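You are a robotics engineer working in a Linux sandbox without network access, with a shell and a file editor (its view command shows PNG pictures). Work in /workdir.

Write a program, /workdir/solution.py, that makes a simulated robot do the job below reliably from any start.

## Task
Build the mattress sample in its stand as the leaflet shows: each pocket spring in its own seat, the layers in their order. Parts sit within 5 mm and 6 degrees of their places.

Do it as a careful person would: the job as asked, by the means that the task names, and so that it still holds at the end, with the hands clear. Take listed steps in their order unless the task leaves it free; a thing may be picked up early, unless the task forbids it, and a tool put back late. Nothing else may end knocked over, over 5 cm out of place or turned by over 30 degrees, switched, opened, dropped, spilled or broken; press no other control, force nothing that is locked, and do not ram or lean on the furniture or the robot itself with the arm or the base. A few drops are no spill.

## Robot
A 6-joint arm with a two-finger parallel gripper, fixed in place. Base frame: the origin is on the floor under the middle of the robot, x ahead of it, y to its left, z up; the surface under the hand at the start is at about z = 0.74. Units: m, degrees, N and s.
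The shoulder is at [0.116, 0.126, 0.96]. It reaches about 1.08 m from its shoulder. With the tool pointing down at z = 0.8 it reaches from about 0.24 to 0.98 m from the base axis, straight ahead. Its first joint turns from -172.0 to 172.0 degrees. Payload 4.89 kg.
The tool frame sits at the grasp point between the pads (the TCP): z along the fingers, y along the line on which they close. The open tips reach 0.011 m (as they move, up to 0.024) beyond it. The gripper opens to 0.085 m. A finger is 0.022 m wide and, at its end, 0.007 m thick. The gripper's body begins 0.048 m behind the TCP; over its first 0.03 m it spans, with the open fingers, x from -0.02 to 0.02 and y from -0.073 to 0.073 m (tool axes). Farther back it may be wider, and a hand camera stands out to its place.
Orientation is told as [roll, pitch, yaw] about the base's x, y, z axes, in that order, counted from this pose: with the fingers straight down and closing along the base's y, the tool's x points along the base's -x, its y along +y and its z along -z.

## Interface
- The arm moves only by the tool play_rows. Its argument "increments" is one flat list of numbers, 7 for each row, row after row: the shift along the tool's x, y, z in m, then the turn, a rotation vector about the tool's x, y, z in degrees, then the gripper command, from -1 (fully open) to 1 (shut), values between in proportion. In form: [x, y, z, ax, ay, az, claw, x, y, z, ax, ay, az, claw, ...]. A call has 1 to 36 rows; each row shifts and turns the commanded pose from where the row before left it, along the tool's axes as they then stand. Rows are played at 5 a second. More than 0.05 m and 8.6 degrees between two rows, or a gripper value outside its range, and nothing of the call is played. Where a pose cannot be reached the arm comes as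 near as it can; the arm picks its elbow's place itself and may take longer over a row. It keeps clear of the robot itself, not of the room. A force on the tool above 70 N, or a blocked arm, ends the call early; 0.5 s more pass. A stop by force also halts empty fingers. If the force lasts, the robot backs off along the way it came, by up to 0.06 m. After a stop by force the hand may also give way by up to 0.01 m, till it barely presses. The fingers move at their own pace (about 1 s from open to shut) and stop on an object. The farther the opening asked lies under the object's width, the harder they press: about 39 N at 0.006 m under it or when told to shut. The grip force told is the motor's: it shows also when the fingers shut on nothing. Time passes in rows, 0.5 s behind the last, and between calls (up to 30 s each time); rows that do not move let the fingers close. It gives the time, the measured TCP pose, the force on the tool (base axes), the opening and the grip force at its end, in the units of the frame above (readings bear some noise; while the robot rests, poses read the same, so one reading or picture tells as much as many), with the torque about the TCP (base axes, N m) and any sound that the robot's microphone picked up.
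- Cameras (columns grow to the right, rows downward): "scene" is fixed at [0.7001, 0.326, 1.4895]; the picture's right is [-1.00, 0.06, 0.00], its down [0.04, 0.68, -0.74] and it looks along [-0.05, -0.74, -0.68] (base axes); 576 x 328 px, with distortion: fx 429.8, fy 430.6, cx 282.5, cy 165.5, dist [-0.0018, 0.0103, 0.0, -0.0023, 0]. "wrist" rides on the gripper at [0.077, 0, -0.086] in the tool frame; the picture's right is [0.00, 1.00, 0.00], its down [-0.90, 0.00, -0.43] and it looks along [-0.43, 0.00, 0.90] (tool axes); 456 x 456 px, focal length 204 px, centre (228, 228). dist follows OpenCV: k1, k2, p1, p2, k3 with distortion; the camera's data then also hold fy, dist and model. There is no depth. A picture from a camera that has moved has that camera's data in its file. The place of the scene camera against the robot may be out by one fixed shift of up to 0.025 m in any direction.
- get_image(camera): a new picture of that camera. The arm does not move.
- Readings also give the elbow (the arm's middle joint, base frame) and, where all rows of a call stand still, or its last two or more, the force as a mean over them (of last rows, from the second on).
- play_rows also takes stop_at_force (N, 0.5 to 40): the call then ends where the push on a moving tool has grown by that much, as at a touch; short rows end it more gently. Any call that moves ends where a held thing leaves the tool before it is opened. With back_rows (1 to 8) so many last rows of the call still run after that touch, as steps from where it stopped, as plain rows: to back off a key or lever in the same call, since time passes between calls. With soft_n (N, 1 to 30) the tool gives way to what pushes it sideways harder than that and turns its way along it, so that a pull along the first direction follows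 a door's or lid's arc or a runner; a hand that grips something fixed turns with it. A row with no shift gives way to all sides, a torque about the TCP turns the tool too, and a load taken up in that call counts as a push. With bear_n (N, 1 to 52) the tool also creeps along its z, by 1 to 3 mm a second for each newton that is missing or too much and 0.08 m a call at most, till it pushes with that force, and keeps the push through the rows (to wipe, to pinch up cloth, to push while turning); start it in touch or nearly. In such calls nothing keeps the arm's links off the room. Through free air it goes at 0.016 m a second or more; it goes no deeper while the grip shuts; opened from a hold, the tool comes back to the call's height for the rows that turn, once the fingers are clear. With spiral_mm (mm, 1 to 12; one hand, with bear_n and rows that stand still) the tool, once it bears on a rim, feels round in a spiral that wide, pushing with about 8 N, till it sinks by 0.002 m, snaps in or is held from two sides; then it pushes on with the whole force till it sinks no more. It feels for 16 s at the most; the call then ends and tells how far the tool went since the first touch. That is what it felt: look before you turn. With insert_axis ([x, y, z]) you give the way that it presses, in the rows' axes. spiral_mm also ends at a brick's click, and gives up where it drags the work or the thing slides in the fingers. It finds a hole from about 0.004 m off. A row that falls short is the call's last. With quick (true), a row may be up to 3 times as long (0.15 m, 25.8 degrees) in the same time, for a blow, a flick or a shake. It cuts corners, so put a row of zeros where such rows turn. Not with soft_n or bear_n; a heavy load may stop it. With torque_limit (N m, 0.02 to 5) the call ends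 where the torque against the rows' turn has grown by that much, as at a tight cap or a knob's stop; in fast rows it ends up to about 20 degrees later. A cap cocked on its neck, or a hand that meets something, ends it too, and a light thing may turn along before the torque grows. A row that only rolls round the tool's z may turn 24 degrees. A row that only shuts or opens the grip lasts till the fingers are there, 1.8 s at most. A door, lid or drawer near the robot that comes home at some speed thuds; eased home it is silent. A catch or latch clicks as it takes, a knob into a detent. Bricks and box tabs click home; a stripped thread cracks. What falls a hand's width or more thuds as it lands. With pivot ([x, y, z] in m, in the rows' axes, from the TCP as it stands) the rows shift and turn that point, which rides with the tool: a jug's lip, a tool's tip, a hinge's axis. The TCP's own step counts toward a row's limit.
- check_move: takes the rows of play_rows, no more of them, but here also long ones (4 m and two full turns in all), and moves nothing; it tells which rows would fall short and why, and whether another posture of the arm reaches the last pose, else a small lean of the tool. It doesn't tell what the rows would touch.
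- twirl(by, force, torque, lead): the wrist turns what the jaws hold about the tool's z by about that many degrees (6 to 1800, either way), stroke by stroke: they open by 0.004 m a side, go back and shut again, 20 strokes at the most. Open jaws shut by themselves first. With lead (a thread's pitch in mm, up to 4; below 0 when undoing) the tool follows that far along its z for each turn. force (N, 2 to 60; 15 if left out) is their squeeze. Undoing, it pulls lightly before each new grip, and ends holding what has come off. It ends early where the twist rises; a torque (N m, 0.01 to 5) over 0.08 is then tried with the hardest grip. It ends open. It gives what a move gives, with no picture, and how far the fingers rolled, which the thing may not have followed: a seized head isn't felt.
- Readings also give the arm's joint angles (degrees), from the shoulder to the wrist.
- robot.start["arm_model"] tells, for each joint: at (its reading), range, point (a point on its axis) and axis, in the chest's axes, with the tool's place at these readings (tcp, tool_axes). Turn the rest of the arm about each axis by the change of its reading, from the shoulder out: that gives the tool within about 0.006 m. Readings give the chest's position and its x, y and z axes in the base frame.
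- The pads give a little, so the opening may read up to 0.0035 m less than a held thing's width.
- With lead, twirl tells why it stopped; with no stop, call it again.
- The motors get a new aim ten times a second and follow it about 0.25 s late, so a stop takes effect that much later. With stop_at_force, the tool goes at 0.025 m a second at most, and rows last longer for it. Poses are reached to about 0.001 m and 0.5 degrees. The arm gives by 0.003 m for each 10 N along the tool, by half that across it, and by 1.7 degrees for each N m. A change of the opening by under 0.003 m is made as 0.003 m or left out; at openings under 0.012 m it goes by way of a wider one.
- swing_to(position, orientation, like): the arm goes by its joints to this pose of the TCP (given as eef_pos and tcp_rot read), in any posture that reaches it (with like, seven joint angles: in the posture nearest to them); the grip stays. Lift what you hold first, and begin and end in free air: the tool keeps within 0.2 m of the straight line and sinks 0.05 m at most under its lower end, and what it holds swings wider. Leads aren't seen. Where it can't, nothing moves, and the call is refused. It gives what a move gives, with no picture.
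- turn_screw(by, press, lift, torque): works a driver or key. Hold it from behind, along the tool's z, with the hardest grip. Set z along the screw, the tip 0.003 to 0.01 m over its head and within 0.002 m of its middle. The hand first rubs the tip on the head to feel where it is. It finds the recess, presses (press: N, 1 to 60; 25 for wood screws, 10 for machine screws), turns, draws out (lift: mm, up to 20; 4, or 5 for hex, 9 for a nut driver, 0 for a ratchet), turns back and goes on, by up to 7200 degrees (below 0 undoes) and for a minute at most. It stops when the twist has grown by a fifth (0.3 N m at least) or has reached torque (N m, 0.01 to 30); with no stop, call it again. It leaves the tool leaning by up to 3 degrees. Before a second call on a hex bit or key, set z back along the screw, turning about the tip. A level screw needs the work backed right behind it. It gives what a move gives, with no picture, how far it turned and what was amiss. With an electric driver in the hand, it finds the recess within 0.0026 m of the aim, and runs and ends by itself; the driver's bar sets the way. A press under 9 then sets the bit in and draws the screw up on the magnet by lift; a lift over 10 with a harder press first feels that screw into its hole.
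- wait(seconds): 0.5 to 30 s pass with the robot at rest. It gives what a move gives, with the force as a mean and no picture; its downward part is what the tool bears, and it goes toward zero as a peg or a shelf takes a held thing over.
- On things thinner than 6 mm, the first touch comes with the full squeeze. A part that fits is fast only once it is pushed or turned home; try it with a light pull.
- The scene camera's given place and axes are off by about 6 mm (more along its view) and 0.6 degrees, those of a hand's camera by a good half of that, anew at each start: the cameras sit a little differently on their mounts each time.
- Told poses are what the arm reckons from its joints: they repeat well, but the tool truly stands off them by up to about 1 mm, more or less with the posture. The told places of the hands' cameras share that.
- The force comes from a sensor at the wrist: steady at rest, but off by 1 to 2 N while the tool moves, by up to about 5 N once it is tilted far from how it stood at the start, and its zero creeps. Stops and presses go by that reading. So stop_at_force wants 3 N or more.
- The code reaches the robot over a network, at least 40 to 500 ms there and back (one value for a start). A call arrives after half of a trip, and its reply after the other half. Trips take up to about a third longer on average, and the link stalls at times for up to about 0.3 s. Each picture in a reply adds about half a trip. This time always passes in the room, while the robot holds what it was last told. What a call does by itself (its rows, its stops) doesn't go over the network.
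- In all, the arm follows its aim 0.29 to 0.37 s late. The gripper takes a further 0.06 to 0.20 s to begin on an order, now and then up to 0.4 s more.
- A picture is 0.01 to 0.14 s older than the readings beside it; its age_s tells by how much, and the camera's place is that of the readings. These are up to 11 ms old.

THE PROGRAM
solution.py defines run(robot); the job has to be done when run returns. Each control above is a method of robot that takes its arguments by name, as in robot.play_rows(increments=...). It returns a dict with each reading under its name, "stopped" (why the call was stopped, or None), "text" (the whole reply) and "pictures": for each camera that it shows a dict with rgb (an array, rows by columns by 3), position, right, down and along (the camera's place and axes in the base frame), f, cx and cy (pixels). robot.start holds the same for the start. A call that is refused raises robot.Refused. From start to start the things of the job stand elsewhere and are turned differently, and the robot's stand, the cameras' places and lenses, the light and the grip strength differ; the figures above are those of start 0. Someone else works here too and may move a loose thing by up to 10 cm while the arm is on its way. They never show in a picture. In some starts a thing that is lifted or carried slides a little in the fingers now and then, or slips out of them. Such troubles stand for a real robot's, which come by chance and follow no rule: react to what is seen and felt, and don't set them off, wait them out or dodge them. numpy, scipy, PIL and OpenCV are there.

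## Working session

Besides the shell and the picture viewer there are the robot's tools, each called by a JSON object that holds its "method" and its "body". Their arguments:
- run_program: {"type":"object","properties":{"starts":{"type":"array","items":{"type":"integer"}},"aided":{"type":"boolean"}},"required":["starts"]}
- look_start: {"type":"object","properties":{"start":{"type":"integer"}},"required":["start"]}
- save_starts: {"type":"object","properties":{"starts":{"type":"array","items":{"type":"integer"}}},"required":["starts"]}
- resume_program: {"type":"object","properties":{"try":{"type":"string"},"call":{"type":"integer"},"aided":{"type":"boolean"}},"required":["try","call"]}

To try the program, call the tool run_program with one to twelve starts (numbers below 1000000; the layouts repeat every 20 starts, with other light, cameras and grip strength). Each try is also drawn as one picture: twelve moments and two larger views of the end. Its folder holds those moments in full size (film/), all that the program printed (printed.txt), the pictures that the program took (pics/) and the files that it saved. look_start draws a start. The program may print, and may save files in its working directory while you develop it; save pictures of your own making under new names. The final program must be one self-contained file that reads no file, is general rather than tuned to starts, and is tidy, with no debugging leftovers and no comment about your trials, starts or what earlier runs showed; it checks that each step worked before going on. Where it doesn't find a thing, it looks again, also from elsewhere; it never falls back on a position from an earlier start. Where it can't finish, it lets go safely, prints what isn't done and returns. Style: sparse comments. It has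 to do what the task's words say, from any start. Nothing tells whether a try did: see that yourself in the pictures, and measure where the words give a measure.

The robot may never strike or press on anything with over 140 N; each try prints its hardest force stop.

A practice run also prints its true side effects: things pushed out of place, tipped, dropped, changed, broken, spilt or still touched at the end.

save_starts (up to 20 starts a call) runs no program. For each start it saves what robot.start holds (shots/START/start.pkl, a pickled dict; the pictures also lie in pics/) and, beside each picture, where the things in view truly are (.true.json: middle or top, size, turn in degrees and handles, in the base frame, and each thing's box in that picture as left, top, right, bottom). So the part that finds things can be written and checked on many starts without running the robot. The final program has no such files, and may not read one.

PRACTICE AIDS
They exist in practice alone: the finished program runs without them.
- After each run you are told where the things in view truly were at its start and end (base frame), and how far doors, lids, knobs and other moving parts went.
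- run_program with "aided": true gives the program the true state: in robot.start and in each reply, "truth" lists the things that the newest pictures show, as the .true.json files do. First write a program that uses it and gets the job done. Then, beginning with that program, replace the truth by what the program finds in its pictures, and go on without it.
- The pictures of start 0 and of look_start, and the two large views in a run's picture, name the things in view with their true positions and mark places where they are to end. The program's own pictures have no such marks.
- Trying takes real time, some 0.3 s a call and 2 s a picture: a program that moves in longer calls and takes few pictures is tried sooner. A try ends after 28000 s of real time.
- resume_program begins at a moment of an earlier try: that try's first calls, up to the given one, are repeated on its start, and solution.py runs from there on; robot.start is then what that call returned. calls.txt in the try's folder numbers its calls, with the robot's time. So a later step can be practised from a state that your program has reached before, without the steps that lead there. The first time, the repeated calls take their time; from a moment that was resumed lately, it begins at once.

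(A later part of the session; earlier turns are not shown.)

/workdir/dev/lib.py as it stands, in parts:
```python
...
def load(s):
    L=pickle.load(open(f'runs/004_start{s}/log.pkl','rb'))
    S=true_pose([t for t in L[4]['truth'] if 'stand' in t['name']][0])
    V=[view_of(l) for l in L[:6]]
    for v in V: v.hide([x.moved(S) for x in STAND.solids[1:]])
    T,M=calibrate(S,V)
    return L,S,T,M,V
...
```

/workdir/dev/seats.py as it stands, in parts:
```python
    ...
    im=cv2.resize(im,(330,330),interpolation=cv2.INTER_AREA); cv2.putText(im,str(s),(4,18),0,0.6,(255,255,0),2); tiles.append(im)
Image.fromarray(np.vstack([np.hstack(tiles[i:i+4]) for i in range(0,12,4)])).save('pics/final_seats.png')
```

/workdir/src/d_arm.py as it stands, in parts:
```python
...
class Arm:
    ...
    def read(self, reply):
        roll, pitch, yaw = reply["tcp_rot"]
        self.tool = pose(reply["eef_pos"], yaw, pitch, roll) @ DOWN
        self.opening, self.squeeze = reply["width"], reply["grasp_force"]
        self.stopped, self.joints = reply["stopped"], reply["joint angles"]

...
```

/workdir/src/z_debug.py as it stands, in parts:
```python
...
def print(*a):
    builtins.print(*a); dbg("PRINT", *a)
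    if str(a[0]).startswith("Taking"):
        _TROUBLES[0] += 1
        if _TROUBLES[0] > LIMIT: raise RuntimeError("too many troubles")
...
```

```bash
cd /workdir && python3 - <<'EOF'
import re
s=open('dev/seats.py').read()
s=re.sub(r"ST=\{.*\}","ST={2012:(.474,-.403,-135),2013:(.57,.05,-90),2014:(.1,-.57,180),2015:(.15,-.57,180),2016:(.57,.15,-90),2017:(.57,0,-90),2018:(.509,-.367,-135),2019:(.509,-.438,-135),3005:(.05,-.57,180),3009:(.1,-.57,180),3003:(.474,-.403,-135),3014:(.1,-.57,180)}",s)
s=s.replace('045_','046_').replace('final_seats','final_seats2')
open('dev/seats2.py','w').write(s)
EOF
python3 dev/seats2.py; sed -n 125,175p runs/046_start3003/calls.txt | tr '\n' ';'; ls runs/046_start3003/pics | grep png | tr '\n' ' '
```

```text
2012 runs/046_start2012/pics/172_wrist.png 5
2013 runs/046_start2013/pics/169_wrist.png 6
2014 runs/046_start2014/pics/179_wrist.png 5
2015 runs/046_start2015/pics/229_wrist.png 5
2016 runs/046_start2016/pics/202_wrist.png 6
2017 runs/046_start2017/pics/170_wrist.png 6
2018 runs/046_start2018/pics/257_wrist.png 6
2019 runs/046_start2019/pics/173_wrist.png 5
3005 runs/046_start3005/pics/195_wrist.png 5
3009 runs/046_start3009/pics/218_wrist.png 6
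3003 runs/046_start3003/pics/216_wrist.png 6
3014 runs/046_start3014/pics/174_wrist.png 5
125 289.8 s play_rows;126 291.9 s play_rows;127 292.3 s get_image;128 297.7 s play_rows;129 299.8 s play_rows;130 300.2 s get_image;131 301.6 s check_move;132 307.1 s play_rows;133 307.5 s get_image;134 309.3 s play_rows;135 313.4 s play_rows;136 316.7 s play_rows;137 317.1 s check_move;138 325.4 s play_rows;139 326.7 s play_rows;140 327.1 s get_image;141 327.8 s check_move;142 332.3 s play_rows;143 332.7 s get_image;144 333.4 s check_move;145 337.9 s play_rows;146 338.3 s get_image;147 339.0 s check_move;148 344.1 s play_rows;149 344.5 s get_image;150 345.2 s check_move;151 353.5 s play_rows;152 353.9 s get_image;153 356.2 s check_move;154 363.3 s play_rows;155 363.7 s get_image;156 365.5 s play_rows;157 369.9 s play_rows;158 370.4 s get_image;159 373.4 s play_rows;160 375.3 s play_rows;161 376.1 s check_move;162 384.4 s play_rows;163 386.2 s play_rows;164 387.6 s wait;165 389.9 s play_rows;166 390.4 s check_move;167 397.6 s play_rows;168 398.1 s get_image;169 398.8 s check_move;170 403.4 s play_rows;171 403.9 s get_image;172 404.6 s check_move;173 409.1 s play_rows;174 409.5 s get_image;175 410.2 s check_move;000_scene.png 000_wrist.png 002_scene.png 006_wrist.png 010_wrist.png 014_wrist.png 018_wrist.png 022_wrist.png 026_wrist.png 031_wrist.png 035_wrist.png 042_wrist.png 048_wrist.png 055_wrist.png 060_wrist.png 064_wrist.png 070_wrist.png 076_wrist.png 079_wrist.png 083_wrist.png 087_wrist.png 090_wrist.png 096_wrist.png 102_wrist.png 106_wrist.png 109_wrist.png 113_wrist.png 116_wrist.png 122_wrist.png 128_wrist.png 131_wrist.png 135_wrist.png 138_wrist.png 142_wrist.png 147_wrist.png 153_wrist.png 157_wrist.png 160_wrist.png 163_wrist.png 172_wrist.png 175_wrist.png 178_wrist.png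 182_wrist.png 185_wrist.png 189_wrist.png 192_wrist.png 203_wrist.png 206_wrist.png 210_wrist.png 213_wrist.png 216_wrist.png 220_wrist.png 223_wrist.png 228_wrist.png 234_wrist.png 239_wrist.png 244_wrist.png 247_wrist.png 252_wrist.png 258_wrist.png 263_wrist.png 268_wrist.png 271_wrist.png 276_wrist.png 282_wrist.png 287_wrist.png 
```

View /workdir/pics/final_seats2.png

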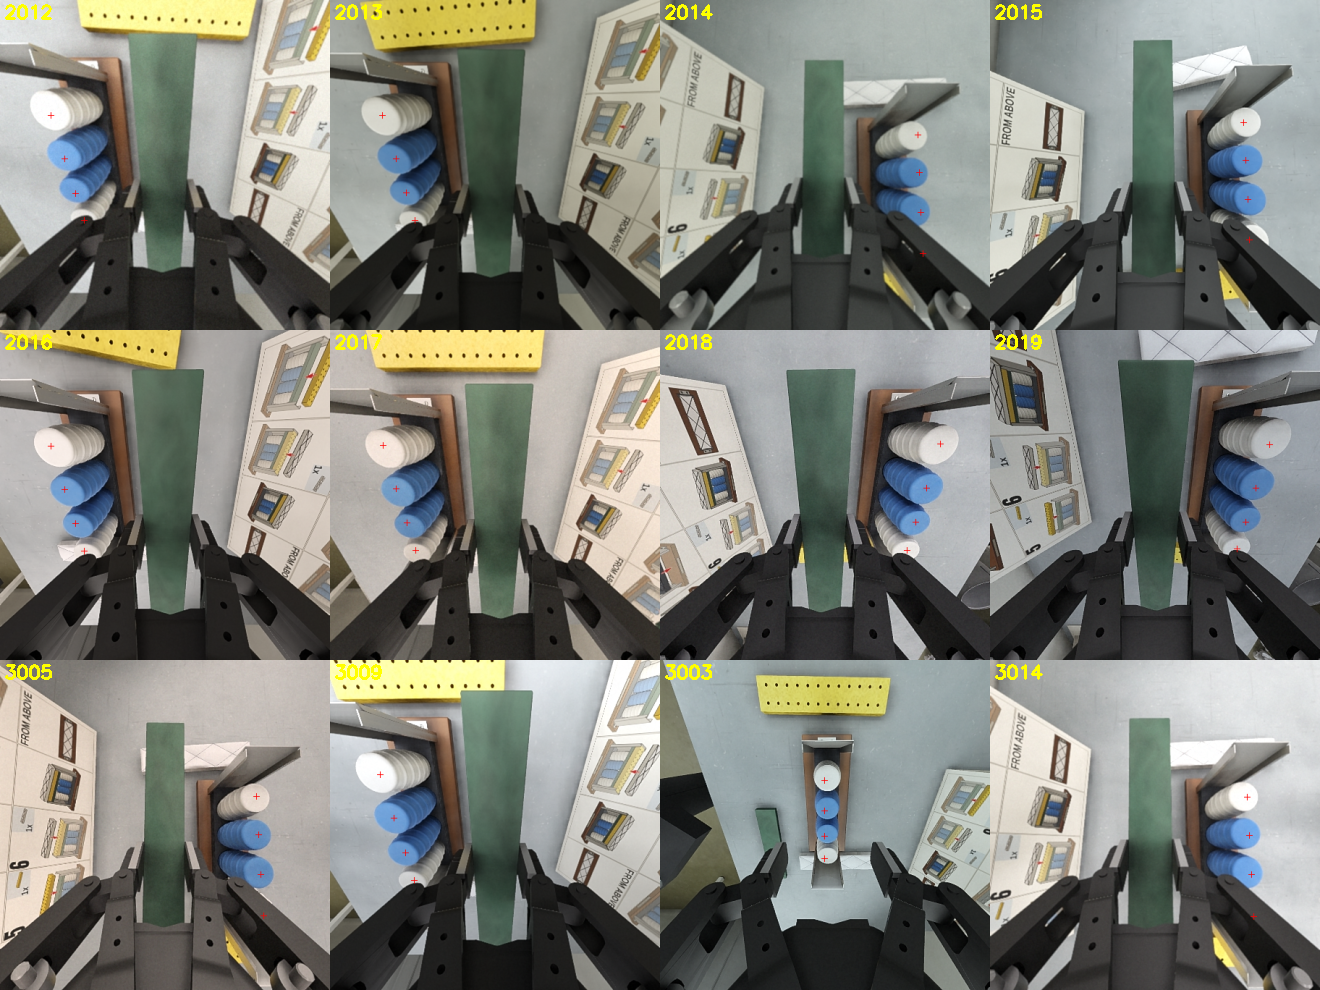

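View /workdir/runs/046_start3003/film.png

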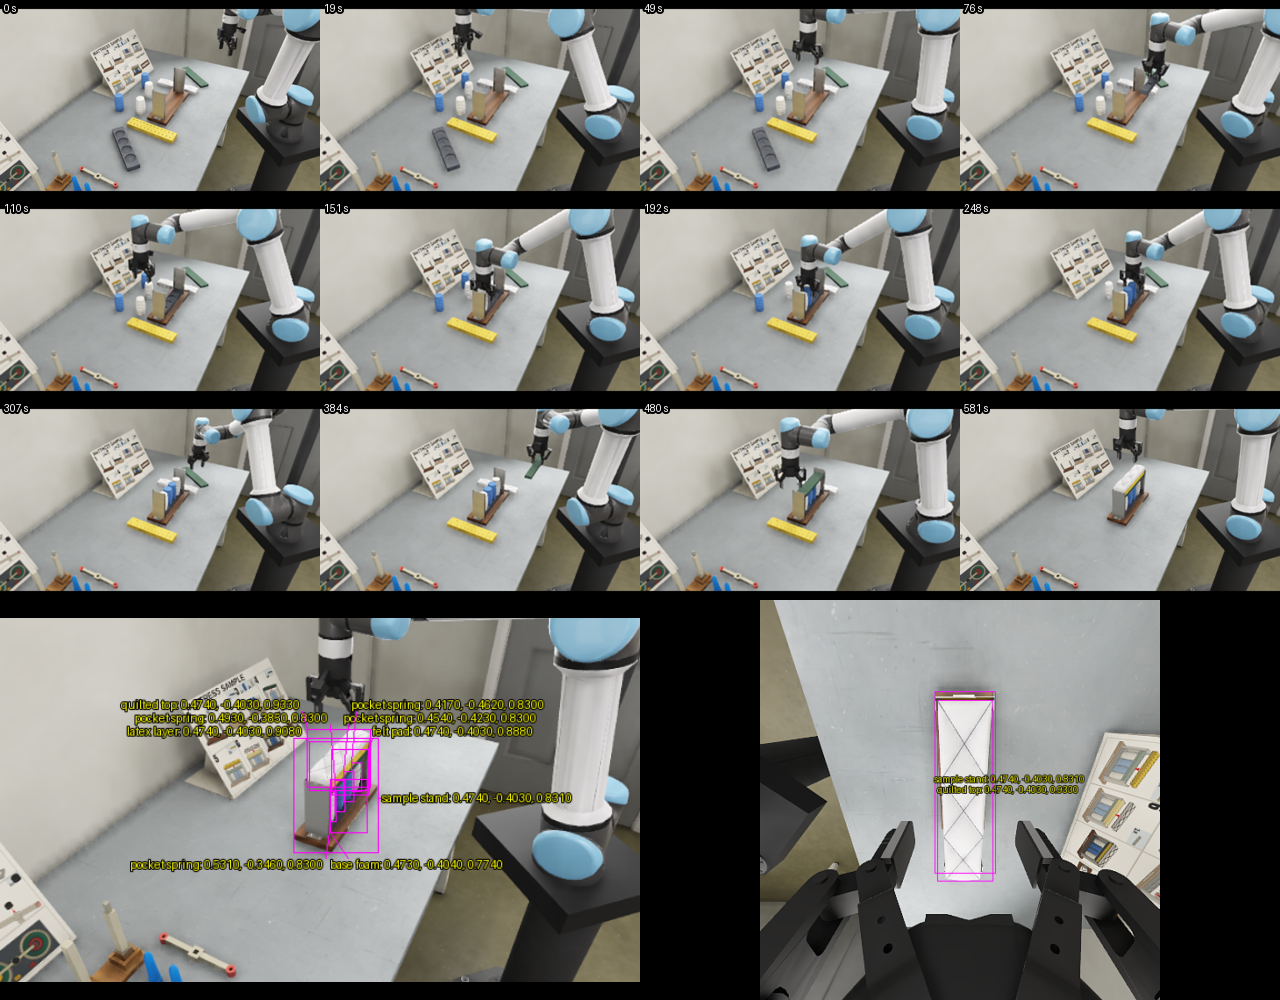

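```bash
cd /workdir && ls runs/046_start2014/pics | grep png | tr '\n' ' '; python3 - <<'EOF'
import glob, json, numpy as np, cv2
from PIL import Image
def proj(c,P):
    d=P-np.array(c['position']); z=d@np.array(c['along'])
    return np.c_[c['cx']+c['f']*(d@np.array(c['right']))/z, c['cy']+c['f']*(d@np.array(c['down']))/z]
tiles=[]
fs=sorted(glob.glob('runs/046_start2014/pics/*_wrist.png'))
P=np.array([[0.181,-0.57,0.88]])
cand=[]
for f in fs:
    c=json.load(open(f[:-3]+'json')); q=proj(c,P)[0]
    if 20<q[0]<436 and 20<q[1]<260: cand.append((f,q))
print([(f[-13:-10],q.round()) for f,q in cand])
pick=[c for c in cand if int(c[0][-13:-10])>75]
pick=[pick[i] for i in np.linspace(0,len(pick)-1,6).round().astype(int)]
for f,q in pick:
    im=np.array(Image.open(f).convert('RGB')); cv2.drawMarker(im,(int(q[0]),int(q[1])),(255,0,0),cv2.MARKER_CROSS,10,1)
    cv2.putText(im,'2014 '+f[-13:-10],(4,18),0,0.6,(255,255,0),2); tiles.append(im)
for n in (163,172,192):
    im=np.array(Image.open(f'runs/046_start3003/pics/{n}_wrist.png').convert('RGB')); cv2.putText(im,f'3003 {n}',(4,18),0,0.6,(255,255,0),2); tiles.append(im)
Image.fromarray(np.vstack([np.hstack(tiles[i:i+3]) for i in range(0,9,3)])).save('pics/final_more.png')
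EOF
```

```text
000_scene.png 000_wrist.png 002_scene.png 003_wrist.png 007_wrist.png 011_wrist.png 015_wrist.png 018_wrist.png 022_wrist.png 026_wrist.png 033_wrist.png 037_wrist.png 044_wrist.png 050_wrist.png 054_wrist.png 057_wrist.png 061_wrist.png 065_wrist.png 069_wrist.png 075_wrist.png 081_wrist.png 084_wrist.png 088_wrist.png 091_wrist.png 095_wrist.png 101_wrist.png 107_wrist.png 111_wrist.png 114_wrist.png 118_wrist.png 121_wrist.png 127_wrist.png 133_wrist.png 136_wrist.png 139_wrist.png 144_wrist.png 148_wrist.png 153_wrist.png 159_wrist.png 162_wrist.png 166_wrist.png 169_wrist.png 173_wrist.png 179_wrist.png 185_wrist.png 191_wrist.png 194_wrist.png 197_wrist.png 203_wrist.png 208_wrist.png 214_wrist.png 217_wrist.png 221_wrist.png 226_wrist.png 235_wrist.png 238_wrist.png 241_wrist.png 245_wrist.png 248_wrist.png 251_wrist.png 255_wrist.png 260_wrist.png 268_wrist.png 271_wrist.png 274_wrist.png 277_wrist.png 280_wrist.png 284_wrist.png 287_wrist.png 292_wrist.png 297_wrist.png 303_wrist.png [('007', array([226., 146.])), ('015', array([307.,  50.])), ('026', array([227., 170.])), ('075', array([361., 215.])), ('088', array([232., 238.])), ('238', array([312.,  49.])), ('248', array([227., 167.])), ('271', array([311.,  51.])), ('280', array([227., 167.])), ('292', array([ 68., 159.])), ('297', array([228., 161.])), ('303', array([227., 154.]))]
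```

View /workdir/pics/final_more.png

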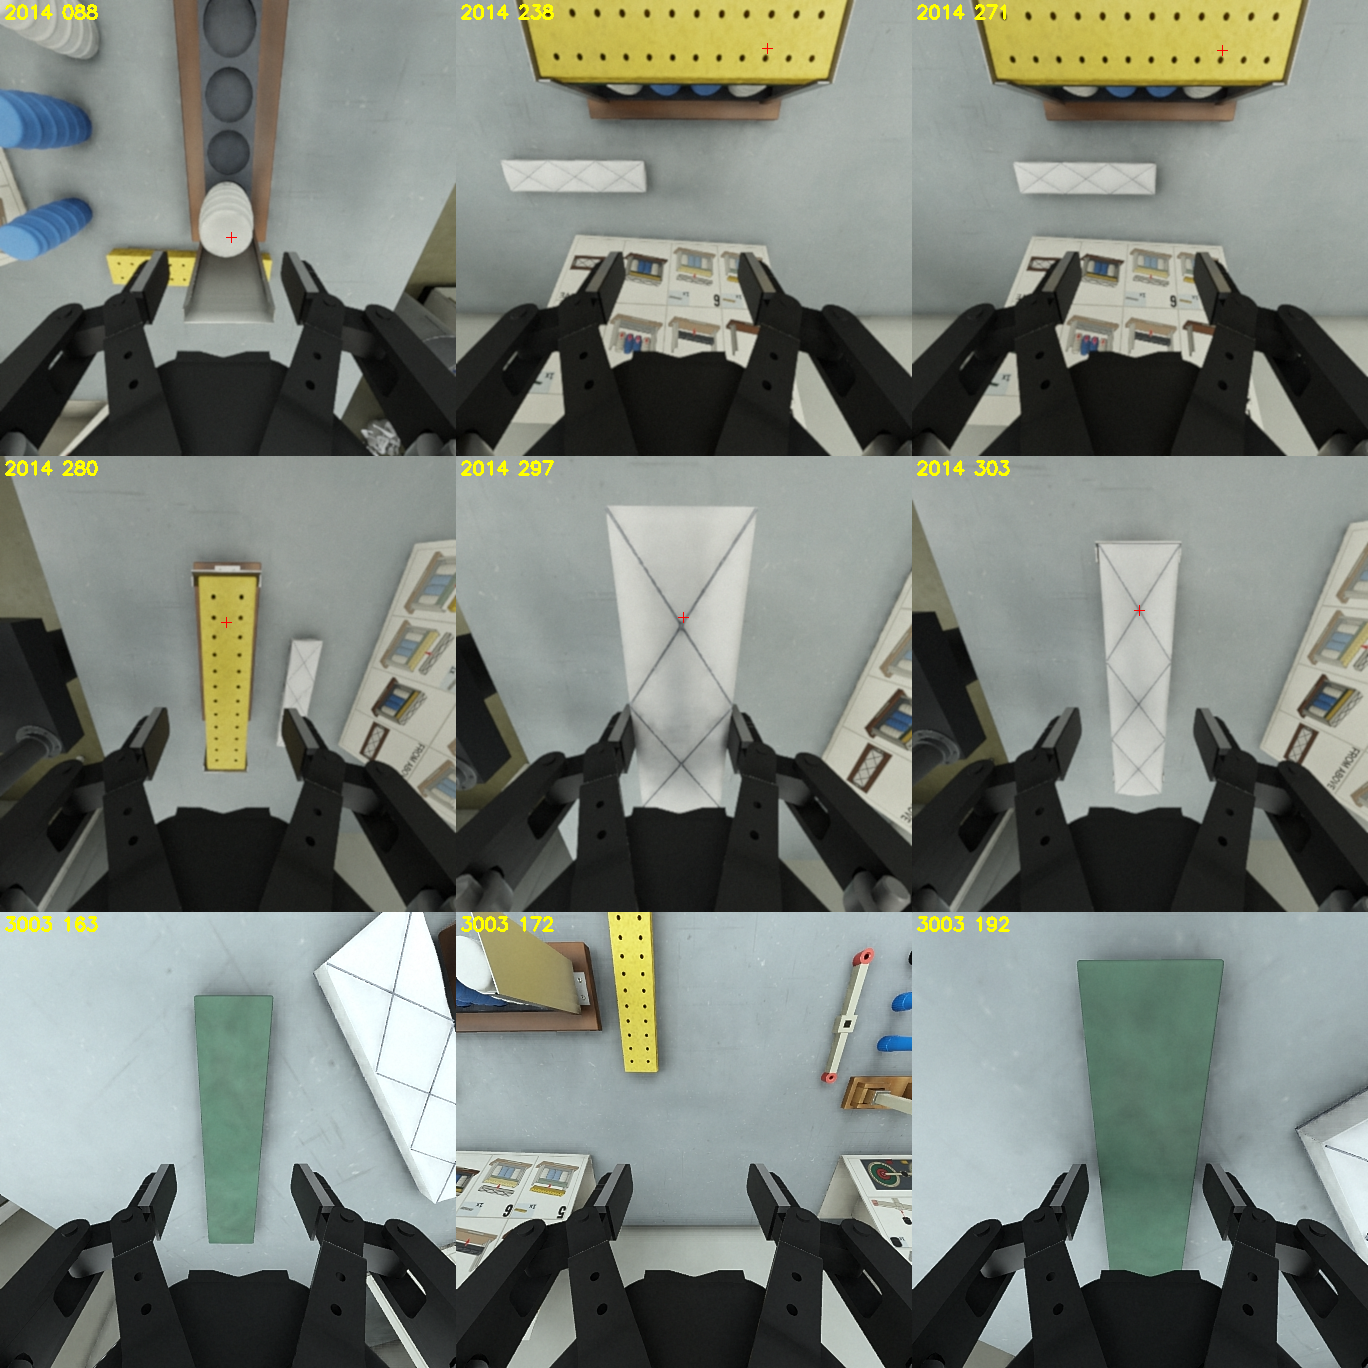

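```bash
cd /workdir && cmp solution.py runs/046_start3014/solution.py && cmp solution.py runs/045_start1000/solution.py && echo identical; grep -n -i -E 'debug|trial|truth|earlier|TODO|open\(|\.load|start [0-9]' solution.py; sed -n 1,26p solution.py; tail -8 solution.py; cat runs/04[56]_*/printed.txt | sed -E 's/the (base foam|white spring|blue spring|felt pad|latex layer|quilted top)/PART/I' | sort | uniq -c; grep -l slipped runs/04[56]_*/printed.txt | wc -l
```

```text
identical
"""Builds the mattress sample: base foam, four pocket springs, felt, latex, quilted top.

Poses are 4x4 matrices in the base frame. Things are found by colour, measured by
fitting their outlines to wrist pictures, and moved along collision-checked paths.
"""
from contextlib import contextmanager
from copy import copy
from functools import lru_cache
from itertools import islice, product

import cv2
import numpy as np
from scipy.spatial.transform import Rotation

TABLE = 0.74
BOARD = 0.022
RIM = 0.182
SEATS = (-0.081, -0.027, 0.027, 0.081)
SEAT_DEPTH = 0.006
OPEN, READY, SHUT, POINTED = 0.085, 0.072, 0.032, 0.014
DOWN = np.diag([-1.0, 1.0, -1.0, 1.0])
STEP, HOLE, SEAM, RIDGE, CONTOUR = range(5)
UP = ([0, 0, 1], [0, 0, 1])


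# ---------------------------------------------------------------- geometry


def run(robot):
    job = Job(robot)
    try:
        job.build()
    finally:
        job.finish()
      1 PART stopped off its place; lifting it again.
      1 Taking stock again: PART is not in the fingers as it was taken.
      4 Taking stock again: PART is not where it was seen.
     14 Taking stock again: PART slipped out of the fingers.
      1 Taking stock again: the hand met something on its way down to PART.
     24 The sample is built.
8
```

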